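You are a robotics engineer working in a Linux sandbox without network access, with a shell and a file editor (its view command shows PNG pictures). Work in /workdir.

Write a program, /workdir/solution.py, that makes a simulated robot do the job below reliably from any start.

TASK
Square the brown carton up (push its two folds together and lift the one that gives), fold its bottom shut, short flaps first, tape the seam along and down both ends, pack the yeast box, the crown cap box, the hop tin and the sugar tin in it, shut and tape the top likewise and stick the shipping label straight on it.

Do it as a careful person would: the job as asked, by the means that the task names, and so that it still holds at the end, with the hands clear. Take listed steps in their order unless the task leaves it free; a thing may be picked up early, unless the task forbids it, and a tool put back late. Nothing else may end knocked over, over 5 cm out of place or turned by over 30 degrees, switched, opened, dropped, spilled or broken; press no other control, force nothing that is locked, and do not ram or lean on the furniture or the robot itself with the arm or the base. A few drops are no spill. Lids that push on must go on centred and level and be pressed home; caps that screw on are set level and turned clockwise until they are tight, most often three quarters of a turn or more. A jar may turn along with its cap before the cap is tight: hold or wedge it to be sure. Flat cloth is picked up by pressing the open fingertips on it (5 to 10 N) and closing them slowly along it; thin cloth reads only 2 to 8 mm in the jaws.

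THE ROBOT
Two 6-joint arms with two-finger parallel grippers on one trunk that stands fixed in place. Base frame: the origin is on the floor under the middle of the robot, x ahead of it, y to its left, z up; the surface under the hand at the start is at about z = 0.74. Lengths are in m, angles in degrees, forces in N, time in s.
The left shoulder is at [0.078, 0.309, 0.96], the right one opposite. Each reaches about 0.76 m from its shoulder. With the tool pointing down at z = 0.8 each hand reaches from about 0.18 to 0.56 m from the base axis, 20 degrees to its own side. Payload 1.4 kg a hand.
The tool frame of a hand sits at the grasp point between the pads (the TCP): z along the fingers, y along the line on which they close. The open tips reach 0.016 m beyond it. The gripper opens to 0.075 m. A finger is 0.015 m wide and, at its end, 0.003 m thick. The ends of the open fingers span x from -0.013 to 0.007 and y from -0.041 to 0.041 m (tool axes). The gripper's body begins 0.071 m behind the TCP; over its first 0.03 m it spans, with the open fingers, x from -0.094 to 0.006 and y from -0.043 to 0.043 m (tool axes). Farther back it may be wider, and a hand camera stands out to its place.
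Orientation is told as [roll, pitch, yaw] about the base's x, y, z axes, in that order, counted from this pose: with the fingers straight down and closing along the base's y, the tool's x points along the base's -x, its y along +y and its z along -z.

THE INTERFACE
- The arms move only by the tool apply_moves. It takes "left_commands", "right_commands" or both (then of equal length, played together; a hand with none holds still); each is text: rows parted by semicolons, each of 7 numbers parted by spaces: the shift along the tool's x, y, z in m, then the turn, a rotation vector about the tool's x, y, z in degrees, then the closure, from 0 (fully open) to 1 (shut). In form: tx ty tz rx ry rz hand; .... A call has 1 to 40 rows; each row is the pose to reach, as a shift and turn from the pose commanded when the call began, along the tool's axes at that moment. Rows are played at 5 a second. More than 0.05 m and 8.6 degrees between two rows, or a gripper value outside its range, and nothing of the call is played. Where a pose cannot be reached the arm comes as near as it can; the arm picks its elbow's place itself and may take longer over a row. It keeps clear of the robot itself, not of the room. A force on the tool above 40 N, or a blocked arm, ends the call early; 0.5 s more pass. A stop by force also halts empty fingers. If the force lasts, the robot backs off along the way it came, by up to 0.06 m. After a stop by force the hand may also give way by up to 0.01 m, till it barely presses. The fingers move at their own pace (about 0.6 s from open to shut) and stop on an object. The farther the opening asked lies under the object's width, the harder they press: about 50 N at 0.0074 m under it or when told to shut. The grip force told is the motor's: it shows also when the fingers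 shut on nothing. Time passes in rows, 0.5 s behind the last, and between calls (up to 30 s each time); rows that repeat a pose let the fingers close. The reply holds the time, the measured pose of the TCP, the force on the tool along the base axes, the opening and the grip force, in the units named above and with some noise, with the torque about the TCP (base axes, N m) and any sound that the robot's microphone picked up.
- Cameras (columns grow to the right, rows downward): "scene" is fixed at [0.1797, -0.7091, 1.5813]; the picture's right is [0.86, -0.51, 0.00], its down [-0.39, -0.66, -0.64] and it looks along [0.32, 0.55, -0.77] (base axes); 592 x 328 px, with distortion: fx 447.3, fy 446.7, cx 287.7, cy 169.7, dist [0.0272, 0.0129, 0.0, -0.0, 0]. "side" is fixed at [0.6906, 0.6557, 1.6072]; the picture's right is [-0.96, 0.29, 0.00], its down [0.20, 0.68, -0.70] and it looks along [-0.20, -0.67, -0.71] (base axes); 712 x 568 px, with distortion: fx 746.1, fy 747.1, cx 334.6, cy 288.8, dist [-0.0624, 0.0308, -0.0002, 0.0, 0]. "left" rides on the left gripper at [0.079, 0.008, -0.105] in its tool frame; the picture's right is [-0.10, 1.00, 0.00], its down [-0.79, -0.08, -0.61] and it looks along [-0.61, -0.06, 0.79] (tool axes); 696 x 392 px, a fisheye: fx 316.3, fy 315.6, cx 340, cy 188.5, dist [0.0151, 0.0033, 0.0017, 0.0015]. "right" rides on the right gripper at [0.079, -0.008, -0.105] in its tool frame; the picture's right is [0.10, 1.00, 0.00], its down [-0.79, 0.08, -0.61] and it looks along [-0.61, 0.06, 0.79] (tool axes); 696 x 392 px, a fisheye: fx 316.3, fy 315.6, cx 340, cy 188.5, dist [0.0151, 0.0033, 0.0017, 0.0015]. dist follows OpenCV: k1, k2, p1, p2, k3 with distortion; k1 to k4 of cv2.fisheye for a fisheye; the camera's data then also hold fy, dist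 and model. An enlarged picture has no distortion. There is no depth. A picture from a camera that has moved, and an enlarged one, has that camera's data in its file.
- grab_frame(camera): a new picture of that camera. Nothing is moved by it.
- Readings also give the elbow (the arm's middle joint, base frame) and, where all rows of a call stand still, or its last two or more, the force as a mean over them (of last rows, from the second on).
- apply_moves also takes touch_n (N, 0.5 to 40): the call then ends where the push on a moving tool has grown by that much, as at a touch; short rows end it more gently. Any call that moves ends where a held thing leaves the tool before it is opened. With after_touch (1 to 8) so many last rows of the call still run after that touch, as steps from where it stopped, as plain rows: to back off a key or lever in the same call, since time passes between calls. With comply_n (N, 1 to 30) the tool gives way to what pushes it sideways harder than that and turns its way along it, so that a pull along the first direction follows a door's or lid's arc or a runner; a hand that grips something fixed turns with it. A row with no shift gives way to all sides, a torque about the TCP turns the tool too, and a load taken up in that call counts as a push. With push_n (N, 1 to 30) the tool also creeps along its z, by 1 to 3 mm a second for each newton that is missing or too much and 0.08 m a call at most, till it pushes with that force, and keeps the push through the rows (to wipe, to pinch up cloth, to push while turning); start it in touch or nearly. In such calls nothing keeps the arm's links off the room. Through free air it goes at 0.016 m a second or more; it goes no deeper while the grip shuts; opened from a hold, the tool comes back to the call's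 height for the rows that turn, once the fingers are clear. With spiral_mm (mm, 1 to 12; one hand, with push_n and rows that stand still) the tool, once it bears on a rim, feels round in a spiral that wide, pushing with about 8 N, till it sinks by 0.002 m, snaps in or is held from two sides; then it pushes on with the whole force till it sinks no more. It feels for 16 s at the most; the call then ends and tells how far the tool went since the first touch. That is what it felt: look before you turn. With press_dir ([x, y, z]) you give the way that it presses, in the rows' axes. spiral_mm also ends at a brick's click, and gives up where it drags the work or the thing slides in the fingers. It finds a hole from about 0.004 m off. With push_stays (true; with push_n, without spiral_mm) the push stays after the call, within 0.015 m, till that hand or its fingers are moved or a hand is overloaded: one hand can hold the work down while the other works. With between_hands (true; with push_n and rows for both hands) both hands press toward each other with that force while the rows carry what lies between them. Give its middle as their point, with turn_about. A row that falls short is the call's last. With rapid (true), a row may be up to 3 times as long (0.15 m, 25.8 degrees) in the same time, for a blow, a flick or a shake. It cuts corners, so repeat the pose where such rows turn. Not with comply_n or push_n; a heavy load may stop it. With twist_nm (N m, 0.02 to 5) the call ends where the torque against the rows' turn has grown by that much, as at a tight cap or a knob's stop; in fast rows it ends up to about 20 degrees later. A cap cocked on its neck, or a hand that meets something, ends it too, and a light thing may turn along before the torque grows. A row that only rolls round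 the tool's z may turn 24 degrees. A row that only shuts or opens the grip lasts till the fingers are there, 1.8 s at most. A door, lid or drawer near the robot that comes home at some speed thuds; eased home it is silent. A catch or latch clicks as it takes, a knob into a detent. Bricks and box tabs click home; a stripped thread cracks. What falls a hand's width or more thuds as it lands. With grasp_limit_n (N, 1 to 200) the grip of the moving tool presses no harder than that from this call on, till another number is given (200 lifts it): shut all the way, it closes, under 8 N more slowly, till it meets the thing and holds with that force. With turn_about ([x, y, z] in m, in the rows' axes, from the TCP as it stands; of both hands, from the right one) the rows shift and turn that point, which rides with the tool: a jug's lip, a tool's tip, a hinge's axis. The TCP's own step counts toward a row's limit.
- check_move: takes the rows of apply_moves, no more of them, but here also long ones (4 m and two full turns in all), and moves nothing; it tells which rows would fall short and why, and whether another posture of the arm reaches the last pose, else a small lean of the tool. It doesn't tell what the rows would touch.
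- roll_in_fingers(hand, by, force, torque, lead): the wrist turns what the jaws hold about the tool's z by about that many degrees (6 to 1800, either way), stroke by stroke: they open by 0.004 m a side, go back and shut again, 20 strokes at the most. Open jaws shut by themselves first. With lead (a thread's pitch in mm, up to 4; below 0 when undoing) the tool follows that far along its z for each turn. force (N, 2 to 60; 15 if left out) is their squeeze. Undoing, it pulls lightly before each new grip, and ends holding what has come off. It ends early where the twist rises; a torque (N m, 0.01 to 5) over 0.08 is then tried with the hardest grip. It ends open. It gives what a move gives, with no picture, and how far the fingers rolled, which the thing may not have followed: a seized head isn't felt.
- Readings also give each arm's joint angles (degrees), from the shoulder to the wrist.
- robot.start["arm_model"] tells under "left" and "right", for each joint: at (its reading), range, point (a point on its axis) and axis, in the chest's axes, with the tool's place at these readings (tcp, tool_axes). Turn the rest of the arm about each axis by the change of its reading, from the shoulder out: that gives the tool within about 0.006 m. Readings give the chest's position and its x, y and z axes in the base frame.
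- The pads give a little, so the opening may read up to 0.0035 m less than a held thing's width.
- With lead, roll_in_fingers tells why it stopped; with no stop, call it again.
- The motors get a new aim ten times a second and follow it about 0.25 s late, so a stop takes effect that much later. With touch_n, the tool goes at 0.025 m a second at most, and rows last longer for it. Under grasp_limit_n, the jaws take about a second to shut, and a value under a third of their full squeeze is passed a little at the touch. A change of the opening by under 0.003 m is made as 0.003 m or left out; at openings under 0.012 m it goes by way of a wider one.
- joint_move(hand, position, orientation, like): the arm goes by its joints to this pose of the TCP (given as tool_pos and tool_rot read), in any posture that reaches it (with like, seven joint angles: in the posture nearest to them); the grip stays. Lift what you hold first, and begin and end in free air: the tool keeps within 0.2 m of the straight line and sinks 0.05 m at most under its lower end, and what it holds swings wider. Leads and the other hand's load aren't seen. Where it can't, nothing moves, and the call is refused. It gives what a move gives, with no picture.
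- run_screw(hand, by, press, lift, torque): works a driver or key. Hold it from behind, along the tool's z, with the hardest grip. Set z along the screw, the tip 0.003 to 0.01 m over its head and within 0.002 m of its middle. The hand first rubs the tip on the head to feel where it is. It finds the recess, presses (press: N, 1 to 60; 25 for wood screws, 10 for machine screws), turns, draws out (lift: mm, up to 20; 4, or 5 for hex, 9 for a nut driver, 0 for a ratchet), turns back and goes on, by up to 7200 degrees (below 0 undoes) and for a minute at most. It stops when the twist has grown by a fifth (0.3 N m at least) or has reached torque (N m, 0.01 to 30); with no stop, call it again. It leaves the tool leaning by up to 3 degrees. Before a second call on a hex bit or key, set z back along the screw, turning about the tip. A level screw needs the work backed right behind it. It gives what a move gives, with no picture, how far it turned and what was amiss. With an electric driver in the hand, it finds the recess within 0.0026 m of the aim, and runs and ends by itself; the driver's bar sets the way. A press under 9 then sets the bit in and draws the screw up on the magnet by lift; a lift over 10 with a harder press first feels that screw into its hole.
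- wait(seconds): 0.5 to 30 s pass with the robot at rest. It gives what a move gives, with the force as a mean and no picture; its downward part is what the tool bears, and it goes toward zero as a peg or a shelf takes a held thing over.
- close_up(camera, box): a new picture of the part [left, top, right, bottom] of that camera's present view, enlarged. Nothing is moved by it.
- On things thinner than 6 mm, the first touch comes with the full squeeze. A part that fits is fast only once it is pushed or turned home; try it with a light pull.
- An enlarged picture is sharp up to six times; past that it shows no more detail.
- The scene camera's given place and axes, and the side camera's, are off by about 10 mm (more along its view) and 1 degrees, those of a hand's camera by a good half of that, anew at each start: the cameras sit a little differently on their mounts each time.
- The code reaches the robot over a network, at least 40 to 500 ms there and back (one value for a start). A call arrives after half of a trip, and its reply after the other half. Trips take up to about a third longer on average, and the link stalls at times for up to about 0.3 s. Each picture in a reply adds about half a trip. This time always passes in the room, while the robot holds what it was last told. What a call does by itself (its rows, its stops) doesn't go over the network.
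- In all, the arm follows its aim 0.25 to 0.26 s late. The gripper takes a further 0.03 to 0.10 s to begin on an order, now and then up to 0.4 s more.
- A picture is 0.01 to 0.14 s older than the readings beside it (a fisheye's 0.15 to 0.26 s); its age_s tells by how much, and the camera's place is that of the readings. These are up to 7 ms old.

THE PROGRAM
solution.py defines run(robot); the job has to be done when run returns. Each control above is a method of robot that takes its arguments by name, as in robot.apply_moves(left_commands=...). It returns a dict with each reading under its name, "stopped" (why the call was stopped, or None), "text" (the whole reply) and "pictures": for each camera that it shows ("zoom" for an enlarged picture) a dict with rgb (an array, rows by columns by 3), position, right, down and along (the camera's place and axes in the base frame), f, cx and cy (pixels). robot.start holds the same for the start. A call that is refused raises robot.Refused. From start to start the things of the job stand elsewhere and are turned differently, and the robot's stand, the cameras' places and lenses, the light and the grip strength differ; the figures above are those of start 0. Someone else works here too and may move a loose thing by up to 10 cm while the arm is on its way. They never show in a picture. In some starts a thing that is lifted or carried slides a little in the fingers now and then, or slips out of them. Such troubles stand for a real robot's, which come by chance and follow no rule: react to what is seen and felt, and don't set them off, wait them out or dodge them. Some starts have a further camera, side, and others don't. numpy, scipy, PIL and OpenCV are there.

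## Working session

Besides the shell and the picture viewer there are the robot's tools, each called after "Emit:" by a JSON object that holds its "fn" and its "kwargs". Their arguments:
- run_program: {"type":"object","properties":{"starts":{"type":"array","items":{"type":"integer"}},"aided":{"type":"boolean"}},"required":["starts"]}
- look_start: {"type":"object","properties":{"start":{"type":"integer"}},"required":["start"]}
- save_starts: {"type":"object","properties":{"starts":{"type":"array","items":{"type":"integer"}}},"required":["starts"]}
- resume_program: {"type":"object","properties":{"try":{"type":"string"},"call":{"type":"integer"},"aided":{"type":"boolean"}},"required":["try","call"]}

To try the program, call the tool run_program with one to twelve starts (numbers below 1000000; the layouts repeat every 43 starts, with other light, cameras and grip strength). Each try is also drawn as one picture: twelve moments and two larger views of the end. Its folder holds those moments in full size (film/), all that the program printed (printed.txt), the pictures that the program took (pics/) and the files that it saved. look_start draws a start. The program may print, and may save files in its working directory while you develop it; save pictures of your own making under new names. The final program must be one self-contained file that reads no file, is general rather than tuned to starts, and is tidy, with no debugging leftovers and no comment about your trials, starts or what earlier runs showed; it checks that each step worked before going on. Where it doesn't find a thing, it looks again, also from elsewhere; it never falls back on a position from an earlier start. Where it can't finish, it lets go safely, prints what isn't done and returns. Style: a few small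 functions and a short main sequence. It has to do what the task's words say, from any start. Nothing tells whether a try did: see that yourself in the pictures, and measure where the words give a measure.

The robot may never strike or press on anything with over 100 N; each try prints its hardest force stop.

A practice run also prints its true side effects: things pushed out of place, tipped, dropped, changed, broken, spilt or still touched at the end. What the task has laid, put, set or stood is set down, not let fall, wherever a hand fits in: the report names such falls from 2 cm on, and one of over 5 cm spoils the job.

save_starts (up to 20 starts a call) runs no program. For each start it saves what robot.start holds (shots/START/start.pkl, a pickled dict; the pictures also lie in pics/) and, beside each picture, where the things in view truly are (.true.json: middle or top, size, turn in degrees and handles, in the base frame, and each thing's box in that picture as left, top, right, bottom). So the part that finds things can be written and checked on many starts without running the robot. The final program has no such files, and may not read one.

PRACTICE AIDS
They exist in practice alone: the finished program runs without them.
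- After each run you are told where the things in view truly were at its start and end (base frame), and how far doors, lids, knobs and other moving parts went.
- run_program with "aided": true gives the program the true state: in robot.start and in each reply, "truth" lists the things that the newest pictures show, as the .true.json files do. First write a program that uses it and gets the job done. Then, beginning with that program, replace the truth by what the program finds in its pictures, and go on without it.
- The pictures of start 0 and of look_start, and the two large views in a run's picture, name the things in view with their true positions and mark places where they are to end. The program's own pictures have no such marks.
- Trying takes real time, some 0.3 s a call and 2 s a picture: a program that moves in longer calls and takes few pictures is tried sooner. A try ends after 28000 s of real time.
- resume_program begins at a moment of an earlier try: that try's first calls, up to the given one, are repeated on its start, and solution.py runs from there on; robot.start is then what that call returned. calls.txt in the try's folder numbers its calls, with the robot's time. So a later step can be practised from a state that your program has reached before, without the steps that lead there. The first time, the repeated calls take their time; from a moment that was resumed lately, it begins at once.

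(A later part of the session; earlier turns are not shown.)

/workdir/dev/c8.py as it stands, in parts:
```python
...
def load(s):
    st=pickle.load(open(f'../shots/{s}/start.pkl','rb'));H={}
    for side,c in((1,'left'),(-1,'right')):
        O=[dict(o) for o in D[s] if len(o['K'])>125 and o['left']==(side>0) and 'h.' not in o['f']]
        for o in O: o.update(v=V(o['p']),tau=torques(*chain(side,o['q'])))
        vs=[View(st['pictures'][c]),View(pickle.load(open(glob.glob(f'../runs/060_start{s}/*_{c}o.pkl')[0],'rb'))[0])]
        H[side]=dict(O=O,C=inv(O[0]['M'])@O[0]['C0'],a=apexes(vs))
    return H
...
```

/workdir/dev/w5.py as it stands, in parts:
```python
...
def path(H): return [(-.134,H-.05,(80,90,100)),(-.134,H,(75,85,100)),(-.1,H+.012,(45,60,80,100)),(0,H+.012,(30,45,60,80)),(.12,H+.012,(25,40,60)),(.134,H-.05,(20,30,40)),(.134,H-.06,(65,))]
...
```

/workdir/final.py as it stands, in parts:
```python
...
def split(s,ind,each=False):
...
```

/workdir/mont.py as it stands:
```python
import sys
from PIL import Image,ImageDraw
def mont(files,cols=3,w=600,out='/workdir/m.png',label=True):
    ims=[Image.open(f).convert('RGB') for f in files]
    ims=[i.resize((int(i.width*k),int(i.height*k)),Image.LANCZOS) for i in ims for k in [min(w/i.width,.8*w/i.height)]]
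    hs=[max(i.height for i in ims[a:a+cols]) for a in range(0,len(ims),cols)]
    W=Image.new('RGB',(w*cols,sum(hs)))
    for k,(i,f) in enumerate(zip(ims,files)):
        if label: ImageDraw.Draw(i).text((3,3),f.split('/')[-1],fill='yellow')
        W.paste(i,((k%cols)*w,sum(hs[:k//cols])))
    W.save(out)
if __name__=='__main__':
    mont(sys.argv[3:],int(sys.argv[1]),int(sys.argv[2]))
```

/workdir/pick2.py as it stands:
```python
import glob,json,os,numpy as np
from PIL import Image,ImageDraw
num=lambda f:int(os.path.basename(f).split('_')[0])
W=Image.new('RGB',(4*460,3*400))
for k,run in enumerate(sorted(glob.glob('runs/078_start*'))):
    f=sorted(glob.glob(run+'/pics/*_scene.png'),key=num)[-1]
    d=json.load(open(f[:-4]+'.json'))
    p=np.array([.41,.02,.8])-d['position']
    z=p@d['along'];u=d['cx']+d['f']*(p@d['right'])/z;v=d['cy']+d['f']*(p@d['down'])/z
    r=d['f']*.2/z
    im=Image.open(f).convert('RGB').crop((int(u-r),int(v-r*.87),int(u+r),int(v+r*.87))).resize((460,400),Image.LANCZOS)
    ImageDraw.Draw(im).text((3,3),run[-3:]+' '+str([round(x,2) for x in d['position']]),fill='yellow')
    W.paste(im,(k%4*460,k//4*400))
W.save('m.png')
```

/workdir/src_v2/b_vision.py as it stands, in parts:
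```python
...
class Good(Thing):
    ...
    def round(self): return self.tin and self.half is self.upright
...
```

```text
truly, at the start (base frame, m): brown carton middle [0.372, 0.014, 0.742], turned -90.0 degrees; yeast box middle [0.428, 0.396, 0.755], turned -25.0 degrees; brown carton inside top [0.327, 0.014, 0.828], turned -90.0 degrees; crown cap box middle [0.378, 0.242, 0.76], turned -179.0 degrees; hop tin middle [0.562, 0.251, 0.76], turned -133.0 degrees; sugar tin middle [0.575, 0.351, 0.759], turned 172.0 degrees; shipping label middle [0.602, -0.273, 0.815], turned -121.0 degrees; red tape gun middle [0.399, -0.448, 0.769], turned 5.0 degrees; brown carton right bottom flap middle [0.283, -0.192, 0.745], turned to -0.0 degrees (shut 90.0, open 0.0); brown carton right wall middle [0.373, -0.191, 0.745], turned to 2.0 degrees (shut 90.0, open 0.0); spacer tube middle [0.33, -0.695, 0.805], turned -90.0 degrees; brown carton back bottom flap middle [0.279, -0.156, 0.752], turned to 0.0 degrees (shut 90.0, open 0.0); spacer tube middle [0.385, -0.695, 0.805], turned -90.0 degrees; brown carton back wall middle [0.372, -0.156, 0.752], turned to 178.0 degrees (shut 90.0, open 0.0); brown carton right top flap middle [0.463, -0.191, 0.745], turned to -0.0 degrees (shut 90.0, open 0.0); cheek panel middle [0.445, -0.695, 0.805], turned -90.0 degrees
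truly, at the end (base frame, m): brown carton middle [0.447, 0.107, 0.792], turned -14.0 degrees; yeast box middle [0.416, -0.012, 0.762], turned -13.0 degrees; brown carton inside top [0.426, 0.023, 0.748], turned -14.0 degrees; crown cap box middle [0.438, 0.05, 0.767], turned 167.0 degrees; hop tin middle [0.42, -0.009, 0.797], turned 171.0 degrees; sugar tin middle [0.44, 0.053, 0.806], turned -94.0 degrees; shipping label middle [0.446, 0.059, 0.845], turned -106.0 degrees; brown carton left top flap middle [0.353, 0.043, 0.835], turned to 95.3 degrees (shut 90.0, open 0.0); brown carton front top flap middle [0.437, 0.065, 0.843], turned to 90.4 degrees (shut 90.0, open 0.0); brown carton left wall middle [0.311, 0.052, 0.792], turned to 87.8 degrees (shut 90.0, open 0.0); brown carton back top flap middle [0.421, -0.021, 0.843], turned to 90.2 degrees (shut 90.0, open 0.0); brown carton back wall middle [0.41, -0.063, 0.792], turned to 92.2 degrees (shut 90.0, open 0.0); red tape gun middle [0.396, -0.45, 0.769], turned 5.0 degrees; brown carton left bottom flap middle [0.353, 0.043, 0.745], turned to 89.7 degrees (shut 90.0, open 0.0); brown carton right top flap middle [0.505, 0.001, 0.835], turned to 95.0 degrees (shut 90.0, open 0.0); brown carton front bottom flap middle [0.437, 0.065, 0.742], turned to 90.0 degrees (shut 90.0, open 0.0)
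truly, parts that move: brown carton right bottom flap turns from 90 (shut) to 0 (open) degrees: -0 at the start, -2.8 to 157.3 on the way, 89.7 at the end; brown carton right wall turns from 90 (shut) to 0 (open) degrees: 2 at the start, 2 to 130.4 on the way, 87.8 at the end; brown carton back bottom flap turns from 90 (shut) to 0 (open) degrees: 0 at the start, -35.1 to 90.4 on the way, 90 at the end; brown carton back wall turns from 90 (shut) to 0 (open) degrees: 178 at the start, 49.6 to 178 on the way, 92.2 at the end; brown carton right top flap turns from 90 (shut) to 0 (open) degrees: -0 at the start, -1.4 to 156.6 on the way, 95 at the end; brown carton back top flap turns from 90 (shut) to 0 (open) degrees: 0 at the start, -34.6 to 90.4 on the way, 90.2 at the end; brown carton left bottom flap turns from 90 (shut) to 0 (open) degrees: 0 at the start, -4.6 to 156.9 on the way, 89.7 at the end; brown carton left wall turns from 90 (shut) to 0 (open) degrees: 2 at the start, 1.9 to 130.4 on the way, 87.8 at the end
Trouble in taping the bottom: the tape does not lie all along the seam
The carton is packed, taped and labelled.

start 163: the program ran to its end; ended at 884 s after 458 calls; force stops 0; side effects: none; picture: runs/079_start163/film.png
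truly, at the start (base frame, m): brown carton middle [0.414, 0.075, 0.742], turned -88.0 degrees; yeast box middle [0.324, 0.263, 0.755], turned 60.0 degrees; brown carton inside top [0.369, 0.073, 0.828], turned -88.0 degrees; crown cap box middle [0.444, 0.424, 0.76], turned -38.0 degrees; hop tin middle [0.582, -0.01, 0.76], turned 139.0 degrees; sugar tin middle [0.474, 0.267, 0.759], turned 151.0 degrees; shipping label middle [0.658, -0.246, 0.815], turned -111.0 degrees; brown carton back bottom flap middle [0.327, -0.099, 0.752], turned to 0.0 degrees (shut 90.0, open 0.0); brown carton left bottom flap middle [0.322, 0.106, 0.749], turned to 0.0 degrees (shut 90.0, open 0.0); brown carton front bottom flap middle [0.32, 0.071, 0.742], turned to 0.0 degrees (shut 90.0, open 0.0); brown carton left wall middle [0.412, 0.11, 0.749], turned to 2.0 degrees (shut 90.0, open 0.0); brown carton back wall middle [0.421, -0.095, 0.752], turned to 178.0 degrees (shut 90.0, open 0.0); brown carton left top flap middle [0.502, 0.114, 0.749], turned to 0.0 degrees (shut 90.0, open 0.0); brown carton front top flap middle [0.507, 0.079, 0.742], turned to 0.0 degrees (shut 90.0, open 0.0); brown carton back top flap middle [0.514, -0.091, 0.752], turned to 0.0 degrees (shut 90.0, open 0.0)
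truly, at the end (base frame, m): brown carton middle [0.447, 0.106, 0.792], turned -17.0 degrees; yeast box middle [0.412, -0.009, 0.762], turned -17.0 degrees; crown cap box middle [0.433, 0.051, 0.767], turned -18.0 degrees; hop tin middle [0.414, -0.01, 0.797], turned 122.0 degrees; sugar tin middle [0.434, 0.051, 0.806], turned 133.0 degrees; shipping label middle [0.443, 0.06, 0.845], turned -109.0 degrees; brown carton left top flap middle [0.349, 0.047, 0.836], turned to 94.8 degrees (shut 90.0, open 0.0); brown carton front top flap middle [0.434, 0.065, 0.843], turned to 90.4 degrees (shut 90.0, open 0.0); brown carton left wall middle [0.308, 0.058, 0.792], turned to 87.9 degrees (shut 90.0, open 0.0); brown carton back top flap middle [0.414, -0.02, 0.843], turned to 90.2 degrees (shut 90.0, open 0.0); brown carton back wall middle [0.401, -0.061, 0.792], turned to 92.1 degrees (shut 90.0, open 0.0); red tape gun middle [0.411, -0.462, 0.769], turned 6.0 degrees; brown carton left bottom flap middle [0.35, 0.047, 0.745], turned to 89.7 degrees (shut 90.0, open 0.0); brown carton right top flap middle [0.499, -0.003, 0.835], turned to 95.2 degrees (shut 90.0, open 0.0); brown carton front bottom flap middle [0.434, 0.065, 0.742], turned to 90.0 degrees (shut 90.0, open 0.0); brown carton back bottom flap middle [0.414, -0.02, 0.742], turned to 90.0 degrees (shut 90.0, open 0.0)
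truly, parts that move: brown carton back bottom flap turns from 90 (shut) to 0 (open) degrees: 0 at the start, -36.9 to 90.4 on the way, 90 at the end; brown carton left bottom flap turns from 90 (shut) to 0 (open) degrees: 0 at the start, -5.3 to 157.6 on the way, 89.7 at the end; brown carton front bottom flap turns from 90 (shut) to 0 (open) degrees: 0 at the start, -32.4 to 90.4 on the way, 90 at the end; brown carton left wall turns from 90 (shut) to 0 (open) degrees: 2 at the start, 2 to 131.3 on the way, 87.9 at the end; brown carton back wall turns from 90 (shut) to 0 (open) degrees: 178 at the start, 48.7 to 178 on the way, 92.1 at the end; brown carton left top flap turns from 90 (shut) to 0 (open) degrees: 0 at the start, 0 to 156.7 on the way, 94.8 at the end; brown carton front top flap turns from 90 (shut) to 0 (open) degrees: 0 at the start, -32.9 to 90.4 on the way, 90.4 at the end; brown carton back top flap turns from 90 (shut) to 0 (open) degrees: 0 at the start, -32.1 to 90.5 on the way, 90.2 at the end
The carton is packed, taped and labelled.

start 164: the program ran to its end; ended at 941 s after 504 calls; force stops 0; side effects: none; picture: runs/079_start164/film.png
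truly, at the start (base frame, m): brown carton middle [0.51, -0.013, 0.742], turned -83.0 degrees; yeast box middle [0.55, 0.319, 0.755], turned 87.0 degrees; brown carton inside top [0.466, -0.018, 0.828], turned -83.0 degrees; crown cap box middle [0.364, 0.331, 0.76], turned 66.0 degrees; hop tin middle [0.675, 0.014, 0.76], turned -61.0 degrees; sugar tin middle [0.479, 0.215, 0.759], turned -100.0 degrees; shipping label middle [0.682, -0.347, 0.815], turned -102.0 degrees; brown carton back bottom flap middle [0.437, -0.193, 0.752], turned to 0.0 degrees (shut 90.0, open 0.0); brown carton front bottom flap middle [0.417, -0.024, 0.742], turned to 0.0 degrees (shut 90.0, open 0.0); brown carton right bottom flap middle [0.445, -0.227, 0.745], turned to -0.0 degrees (shut 90.0, open 0.0); brown carton left bottom flap middle [0.417, 0.012, 0.749], turned to 0.0 degrees (shut 90.0, open 0.0); brown carton back wall middle [0.53, -0.181, 0.752], turned to 178.0 degrees (shut 90.0, open 0.0); brown carton right wall middle [0.534, -0.217, 0.745], turned to 2.0 degrees (shut 90.0, open 0.0); brown carton left wall middle [0.506, 0.022, 0.749], turned to 2.0 degrees (shut 90.0, open 0.0); brown carton back top flap middle [0.624, -0.17, 0.752], turned to 0.0 degrees (shut 90.0, open 0.0); brown carton left top flap middle [0.596, 0.033, 0.749], turned to 0.0 degrees (shut 90.0, open 0.0)
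truly, at the end (base frame, m): brown carton middle [0.444, 0.103, 0.792], turned -16.0 degrees; brown carton inside top [0.42, 0.02, 0.748], turned -16.0 degrees; crown cap box middle [0.435, 0.042, 0.765], turned -16.0 degrees; hop tin middle [0.413, -0.016, 0.795], turned -147.0 degrees; shipping label middle [0.441, 0.055, 0.845], turned -108.0 degrees; brown carton left top flap middle [0.348, 0.043, 0.835], turned to 95.3 degrees (shut 90.0, open 0.0); brown carton front top flap middle [0.432, 0.062, 0.843], turned to 90.4 degrees (shut 90.0, open 0.0); brown carton left wall middle [0.306, 0.053, 0.792], turned to 87.7 degrees (shut 90.0, open 0.0); brown carton back top flap middle [0.414, -0.024, 0.843], turned to 90.2 degrees (shut 90.0, open 0.0); brown carton back wall middle [0.402, -0.065, 0.792], turned to 92.3 degrees (shut 90.0, open 0.0); brown carton left bottom flap middle [0.348, 0.042, 0.747], turned to 91.2 degrees (shut 90.0, open 0.0); brown carton right top flap middle [0.498, -0.005, 0.836], turned to 94.4 degrees (shut 90.0, open 0.0); brown carton front bottom flap middle [0.432, 0.062, 0.742], turned to 90.0 degrees (shut 90.0, open 0.0); brown carton back bottom flap middle [0.414, -0.024, 0.742], turned to 90.0 degrees (shut 90.0, open 0.0); red tape gun middle [0.495, -0.503, 0.769], turned 4.0 degrees; brown carton right wall middle [0.54, -0.016, 0.792], turned to 87.7 degrees (shut 90.0, open 0.0)
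truly, parts that move: brown carton back bottom flap turns from 90 (shut) to 0 (open) degrees: 0 at the start, -33.2 to 90.4 on the way, 90 at the end; brown carton front bottom flap turns from 90 (shut) to 0 (open) degrees: 0 at the start, -31.5 to 90.4 on the way, 90 at the end; brown carton right bottom flap turns from 90 (shut) to 0 (open) degrees: -0 at the start, -4.1 to 157.8 on the way, 89.7 at the end; brown carton left bottom flap turns from 90 (shut) to 0 (open) degrees: 0 at the start, -5.7 to 157.4 on the way, 91.2 at the end; brown carton back wall turns from 90 (shut) to 0 (open) degrees: 178 at the start, 49.2 to 178 on the way, 92.3 at the end; brown carton right wall turns from 90 (shut) to 0 (open) degrees: 2 at the start, 2 to 130.8 on the way, 87.7 at the end; brown carton left wall turns from 90 (shut) to 0 (open) degrees: 2 at the start, 2 to 130.8 on the way, 87.7 at the end; brown carton back top flap turns from 90 (shut) to 0 (open) degrees: 0 at the start, -33.6 to 90.4 on the way, 90.2 at the end
The carton is packed, taped and labelled.

start 165: the program ran to its end; ended at 972 s after 500 calls; force stops 0; side effects: none; picture: runs/079_start165/film.png
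truly, at the start (base frame, m): brown carton middle [0.389, -0.219, 0.742], turned -84.0 degrees; yeast box middle [0.342, 0.071, 0.755], turned 82.0 degrees; brown carton inside top [0.345, -0.224, 0.828], turned -84.0 degrees; crown cap box middle [0.504, -0.005, 0.76], turned 68.0 degrees; hop tin middle [0.629, -0.077, 0.76], turned 76.0 degrees; sugar tin middle [0.487, 0.22, 0.759], turned 14.0 degrees; shipping label middle [0.615, -0.48, 0.815], turned -90.0 degrees; brown carton front bottom flap middle [0.296, -0.23, 0.742], turned to 0.0 degrees (shut 90.0, open 0.0); brown carton left bottom flap middle [0.296, -0.194, 0.749], turned to 0.0 degrees (shut 90.0, open 0.0); brown carton back bottom flap middle [0.314, -0.398, 0.752], turned to 0.0 degrees (shut 90.0, open 0.0); brown carton left wall middle [0.385, -0.184, 0.749], turned to 2.0 degrees (shut 90.0, open 0.0); brown carton back wall middle [0.408, -0.388, 0.752], turned to 178.0 degrees (shut 90.0, open 0.0); brown carton right bottom flap middle [0.322, -0.433, 0.745], turned to -0.0 degrees (shut 90.0, open 0.0); brown carton right wall middle [0.411, -0.423, 0.745], turned to 2.0 degrees (shut 90.0, open 0.0); brown carton left top flap middle [0.474, -0.175, 0.749], turned to 0.0 degrees (shut 90.0, open 0.0); brown carton front top flap middle [0.482, -0.209, 0.742], turned to 0.0 degrees (shut 90.0, open 0.0)
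truly, at the end (base frame, m): brown carton middle [0.451, 0.101, 0.792], turned -17.0 degrees; yeast box middle [0.425, -0.019, 0.762], turned -13.0 degrees; brown carton inside top [0.426, 0.018, 0.748], turned -17.0 degrees; crown cap box middle [0.441, 0.044, 0.765], turned -16.0 degrees; hop tin middle [0.426, -0.015, 0.797], turned 4.0 degrees; sugar tin middle [0.443, 0.046, 0.805], turned -2.0 degrees; shipping label middle [0.452, 0.059, 0.845], turned -108.0 degrees; brown carton left top flap middle [0.354, 0.041, 0.835], turned to 95.2 degrees (shut 90.0, open 0.0); brown carton front top flap middle [0.439, 0.059, 0.843], turned to 90.4 degrees (shut 90.0, open 0.0); brown carton left wall middle [0.313, 0.051, 0.792], turned to 87.7 degrees (shut 90.0, open 0.0); brown carton back top flap middle [0.42, -0.026, 0.843], turned to 90.2 degrees (shut 90.0, open 0.0); brown carton back wall middle [0.408, -0.067, 0.792], turned to 92.3 degrees (shut 90.0, open 0.0); brown carton left bottom flap middle [0.355, 0.041, 0.745], turned to 89.7 degrees (shut 90.0, open 0.0); brown carton right top flap middle [0.505, -0.007, 0.835], turned to 95.4 degrees (shut 90.0, open 0.0); brown carton front bottom flap middle [0.439, 0.059, 0.742], turned to 90.0 degrees (shut 90.0, open 0.0); brown carton back bottom flap middle [0.42, -0.026, 0.742], turned to 90.0 degrees (shut 90.0, open 0.0)
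truly, parts that move: brown carton front bottom flap turns from 90 (shut) to 0 (open) degrees: 0 at the start, -33.5 to 90.4 on the way, 90 at the end; brown carton left bottom flap turns from 90 (shut) to 0 (open) degrees: 0 at the start, -4.7 to 157.2 on the way, 89.7 at the end; brown carton back bottom flap turns from 90 (shut) to 0 (open) degrees: 0 at the start, -39.9 to 90.4 on the way, 90 at the end; brown carton left wall turns from 90 (shut) to 0 (open) degrees: 2 at the start, 1.9 to 131.3 on the way, 87.7 at the end; brown carton back wall turns from 90 (shut) to 0 (open) degrees: 178 at the start, 48.7 to 178 on the way, 92.3 at the end; brown carton right bottom flap turns from 90 (shut) to 0 (open) degrees: -0 at the start, -3.7 to 158 on the way, 89.7 at the end; brown carton right wall turns from 90 (shut) to 0 (open) degrees: 2 at the start, 2 to 131.3 on the way, 87.7 at the end; brown carton left top flap turns from 90 (shut) to 0 (open) degrees: 0 at the start, 0 to 157.3 on the way, 95.2 at the end
The carton is packed, taped and labelled.
```

```bash
cd /workdir && cat > pick.py <<'E'
import sys,glob,json,os
from mont import mont
num=lambda f:int(os.path.basename(f).split('_')[0])
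def pics(run):
    P=sorted((f for f in glob.glob(run+'/pics/*_left.json') if '/000_' not in f and 'true' not in f),key=num)
    return [(f[:-5]+'.png',json.load(open(f))['position']) for f in P]
A=[];B=[];C=[]
for run in sorted(glob.glob('runs/%s_start*'%sys.argv[1])):
    L=pics(run)
    tp=[(f,p) for f,p in L if p[0]<.21 and p[1]<.2 and num(f)>150]
    B.append([f for f,p in tp if p[2]>1.03][-1]);C.append([f for f,p in tp if .95<p[2]<1.0][-1])
    A.append([f for f,p in L if p[0]>.3 and p[1]<.27 and p[2]>1.03 and num(f)>num(B[-1])][-1])
    print(run,[(num(f),round(p[2],2)) for f,p in tp])
mont(A,4,460,'m_in.png');mont(B,4,460,'m_bottom.png');mont(C,4,460,'m_top.png')
from PIL import Image
I=[Image.open(f) for f in('m_in.png','m_bottom.png','m_top.png')]
W=Image.new('RGB',(I[0].width,sum(i.height for i in I[1:])))
W.paste(I[1],(0,0));W.paste(I[2],(0,I[1].height));W.save('m_tape.png')
E
python3 pick.py 079; sed -i 's/078_start/079_start/' pick2.py; python3 pick2.py
```

```text
runs/079_start154 [(261, 1.06), (263, 1.06), (531, 0.98), (533, 0.98)]
runs/079_start155 [(245, 1.06), (247, 1.06), (452, 0.98), (454, 0.98)]
runs/079_start156 [(265, 1.07), (267, 1.07), (469, 0.98), (471, 0.98)]
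runs/079_start157 [(452, 1.06), (454, 1.06), (657, 0.98), (659, 0.98)]
runs/079_start158 [(258, 1.07), (260, 1.07), (472, 0.98), (474, 0.98)]
runs/079_start159 [(245, 1.06), (247, 1.06), (401, 0.91), (452, 0.98), (454, 0.98)]
runs/079_start160 [(256, 1.07), (258, 1.07), (463, 0.98), (465, 0.98)]
runs/079_start161 [(271, 1.06), (273, 1.06), (478, 0.98), (480, 0.98)]
runs/079_start162 [(247, 1.06), (249, 1.06), (325, 1.06), (327, 1.06), (528, 0.98), (530, 0.98)]
runs/079_start163 [(244, 1.07), (246, 1.07), (452, 0.98), (454, 0.98)]
runs/079_start164 [(278, 1.06), (280, 1.06), (495, 0.98), (497, 0.98)]
runs/079_start165 [(278, 1.07), (280, 1.07), (494, 0.98), (496, 0.98)]
```

View /workdir/m_in.png

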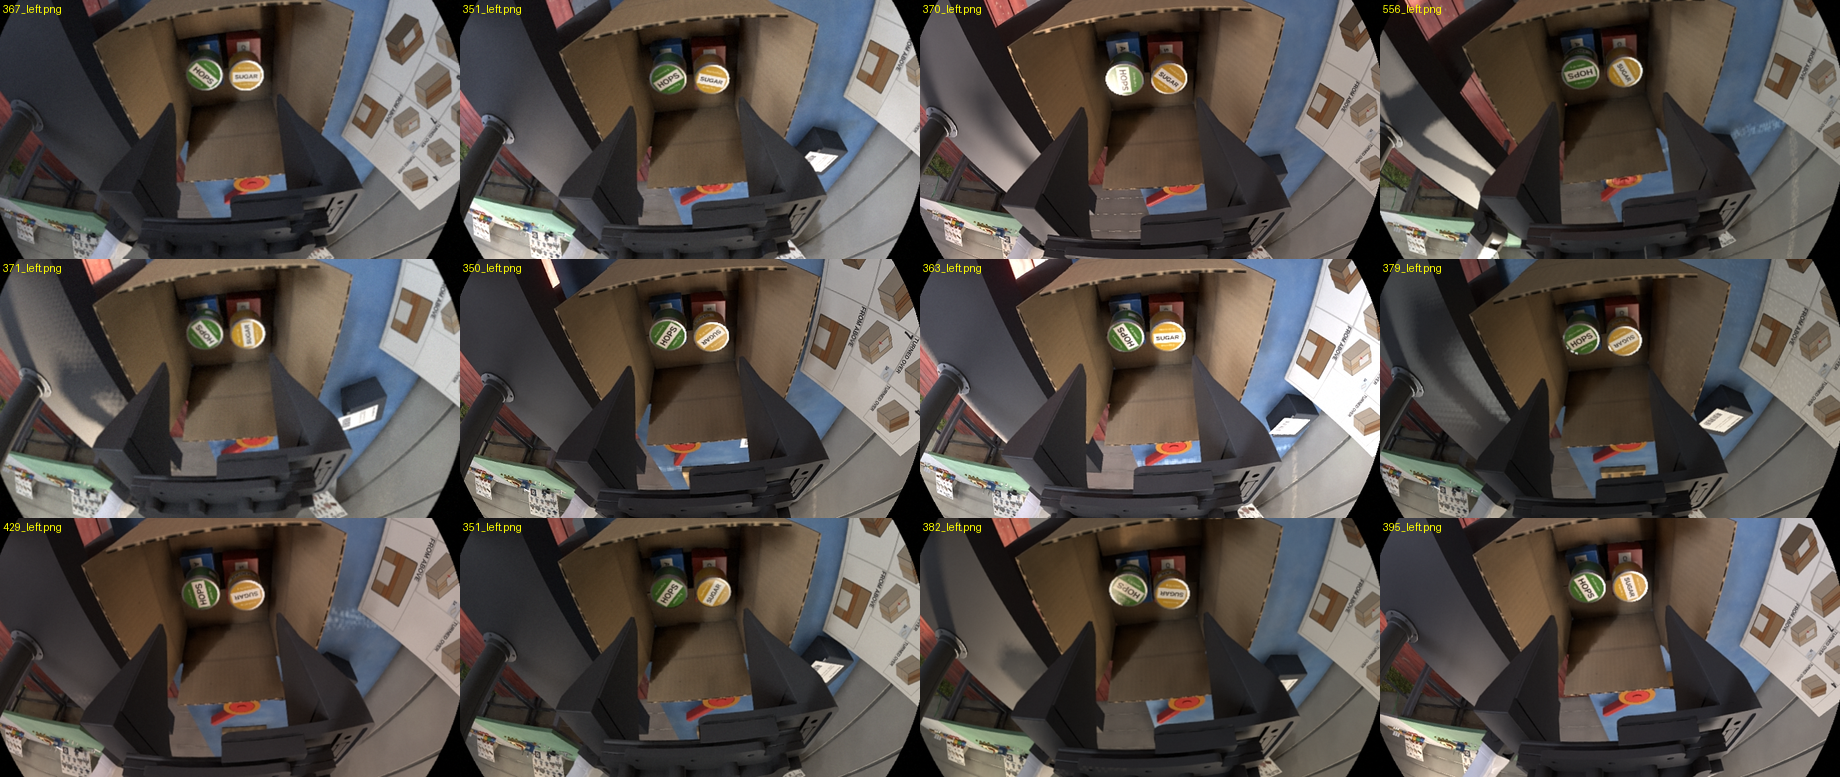

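View /workdir/m_tape.png

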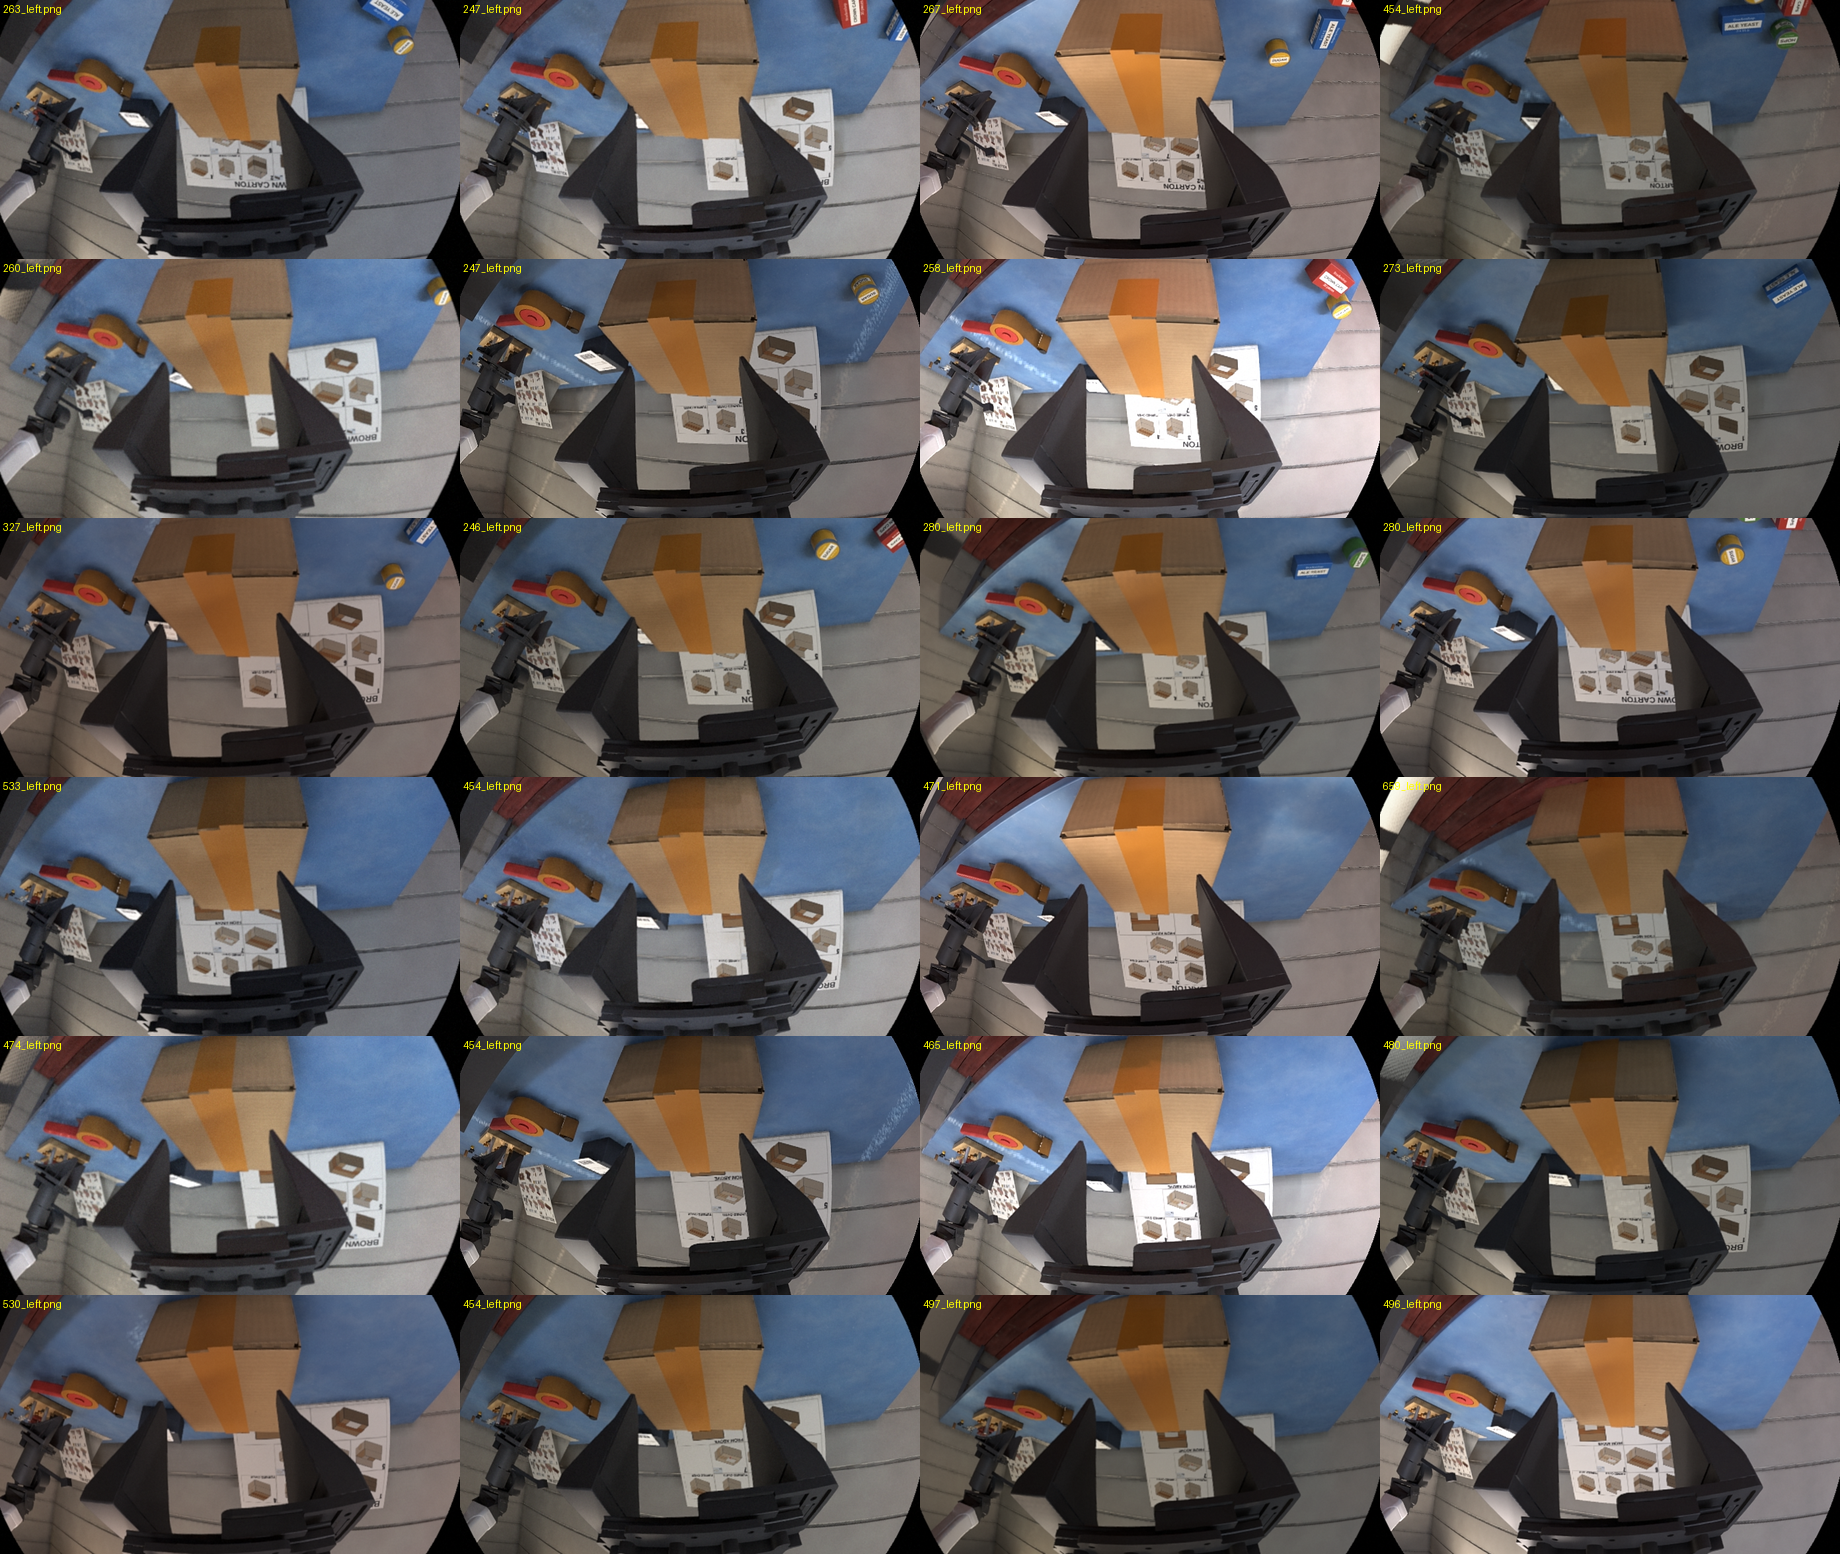

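View /workdir/m.png

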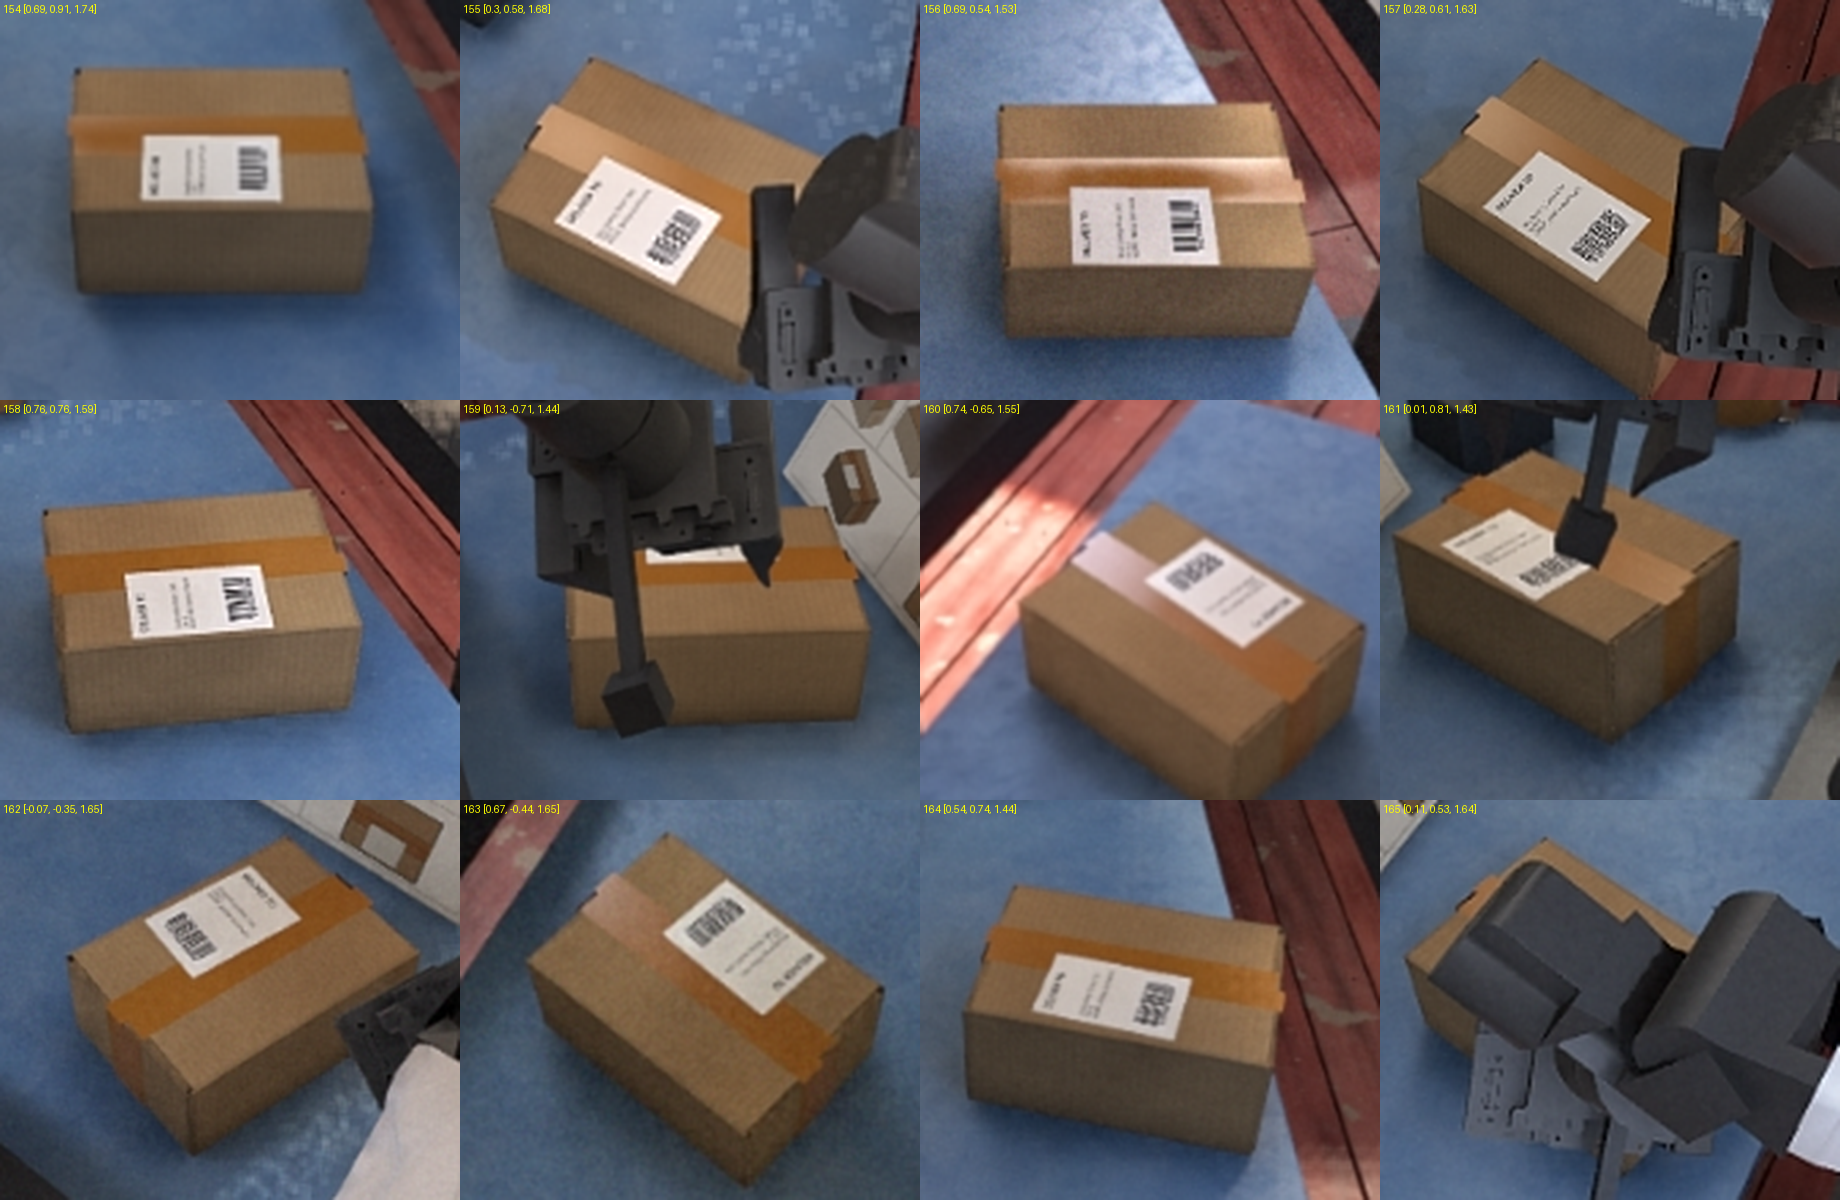

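```bash
cd /workdir && python3 mont.py 3 600 runs/079_start162/pics/249_left.png runs/078_start144/pics/249_left.png runs/079_start162/pics/327_left.png runs/079_start157/film/01_*.png runs/079_start157/film/02_*.png runs/079_start157/film/03_*.png runs/079_start157/film/04_*.png runs/079_start157/film/05_*.png runs/079_start157/film/11_*.png; cmp solution.py runs/079_start165/solution.py && echo "same file as tried"; grep -n -i "open(\|truth\|pickle\|imwrite\|\.save(" solution.py | head
```

```text
same file as tried
```

View /workdir/m.png

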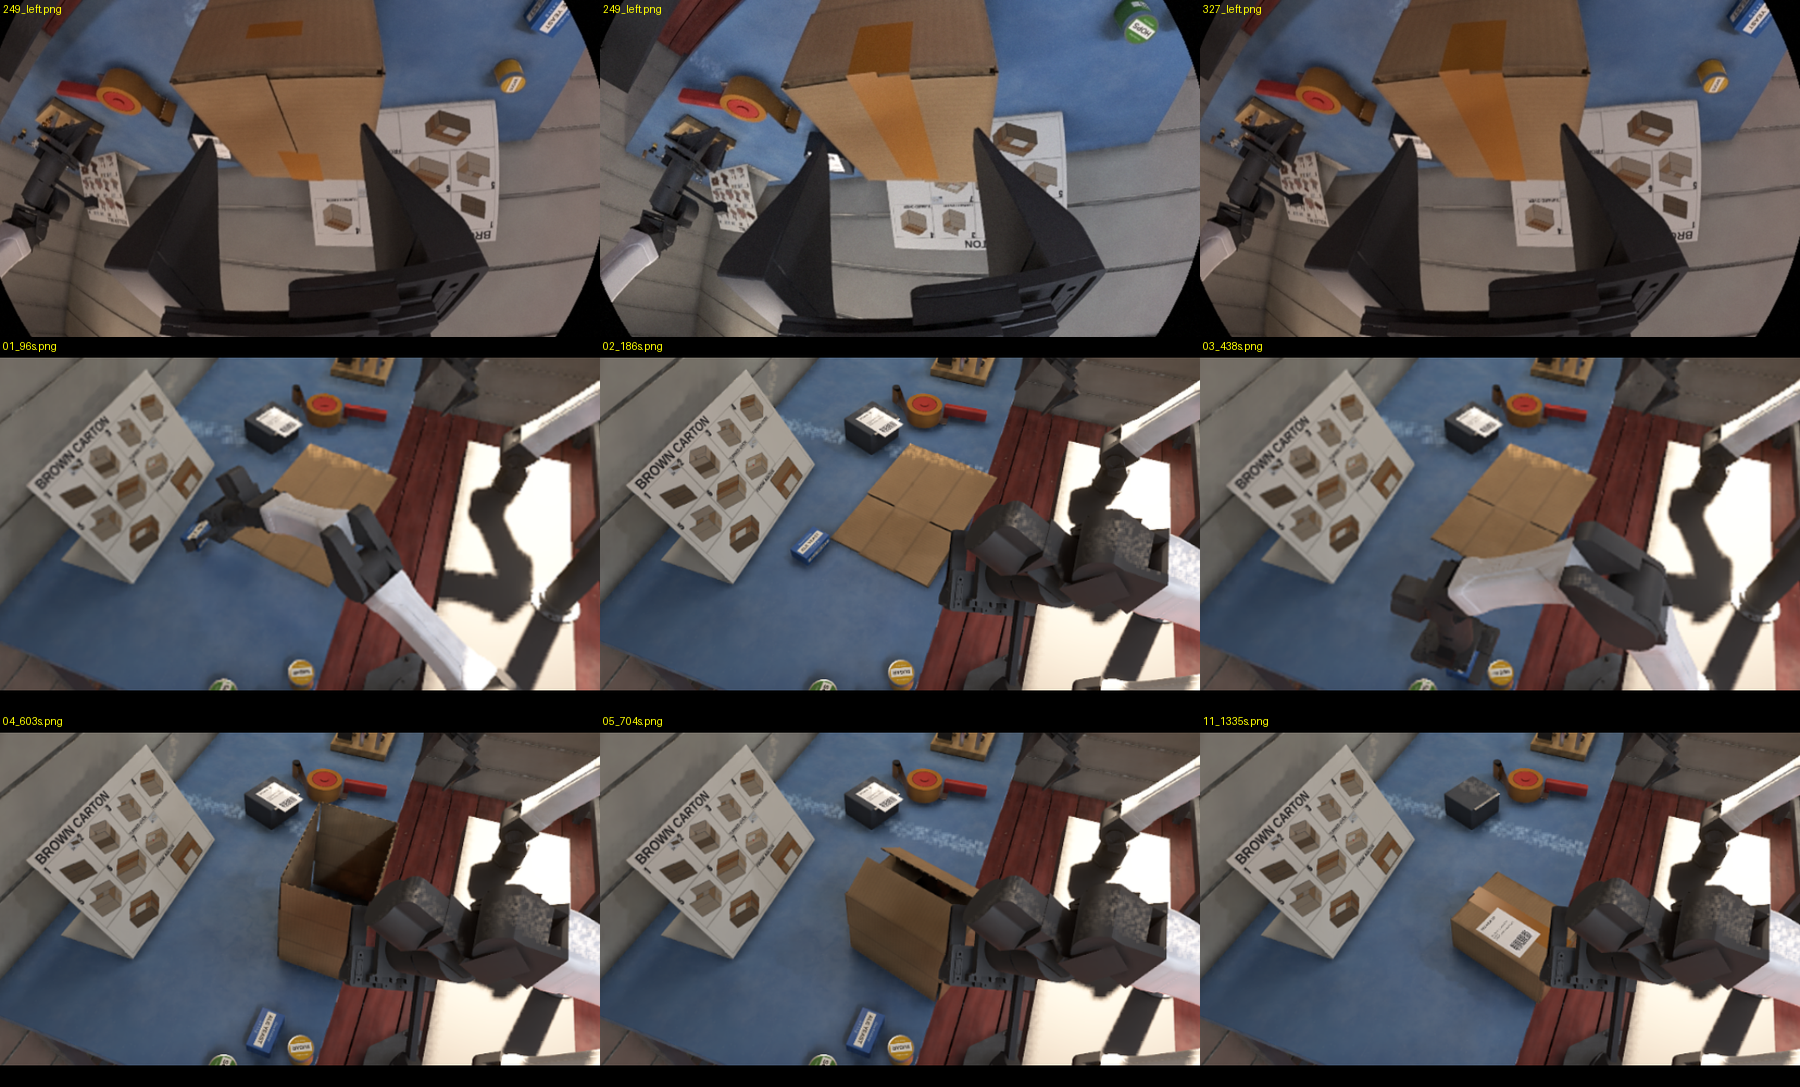

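```bash
cd /workdir && awk '$2>70 && $2<150' runs/079_start157/calls.txt | cut -c1-150 | head -60; grep -n "could not be gripped" solution.py
```

```text
39 71.4 s apply_moves
40 72.8 s apply_moves
41 74.8 s apply_moves
42 75.5 s grab_frame
43 77.8 s apply_moves
44 78.4 s grab_frame
45 80.4 s apply_moves
46 84.2 s apply_moves
47 86.7 s apply_moves
48 88.1 s apply_moves
49 90.1 s apply_moves
50 90.7 s grab_frame
51 95.5 s apply_moves
52 96.2 s grab_frame
53 101.0 s apply_moves
54 102.8 s apply_moves
55 103.5 s grab_frame
56 105.7 s apply_moves
57 106.3 s grab_frame
58 111.1 s apply_moves
59 112.8 s apply_moves
60 113.5 s grab_frame
61 119.9 s apply_moves
62 120.6 s grab_frame
63 125.4 s apply_moves
64 127.0 s apply_moves
65 127.7 s grab_frame
66 134.1 s apply_moves
67 134.8 s grab_frame
68 139.4 s apply_moves
69 141.0 s apply_moves
70 141.7 s grab_frame
71 143.9 s apply_moves
72 144.6 s grab_frame
73 149.2 s apply_moves
1266:    raise Trouble(f'the {good.name} could not be gripped')
```

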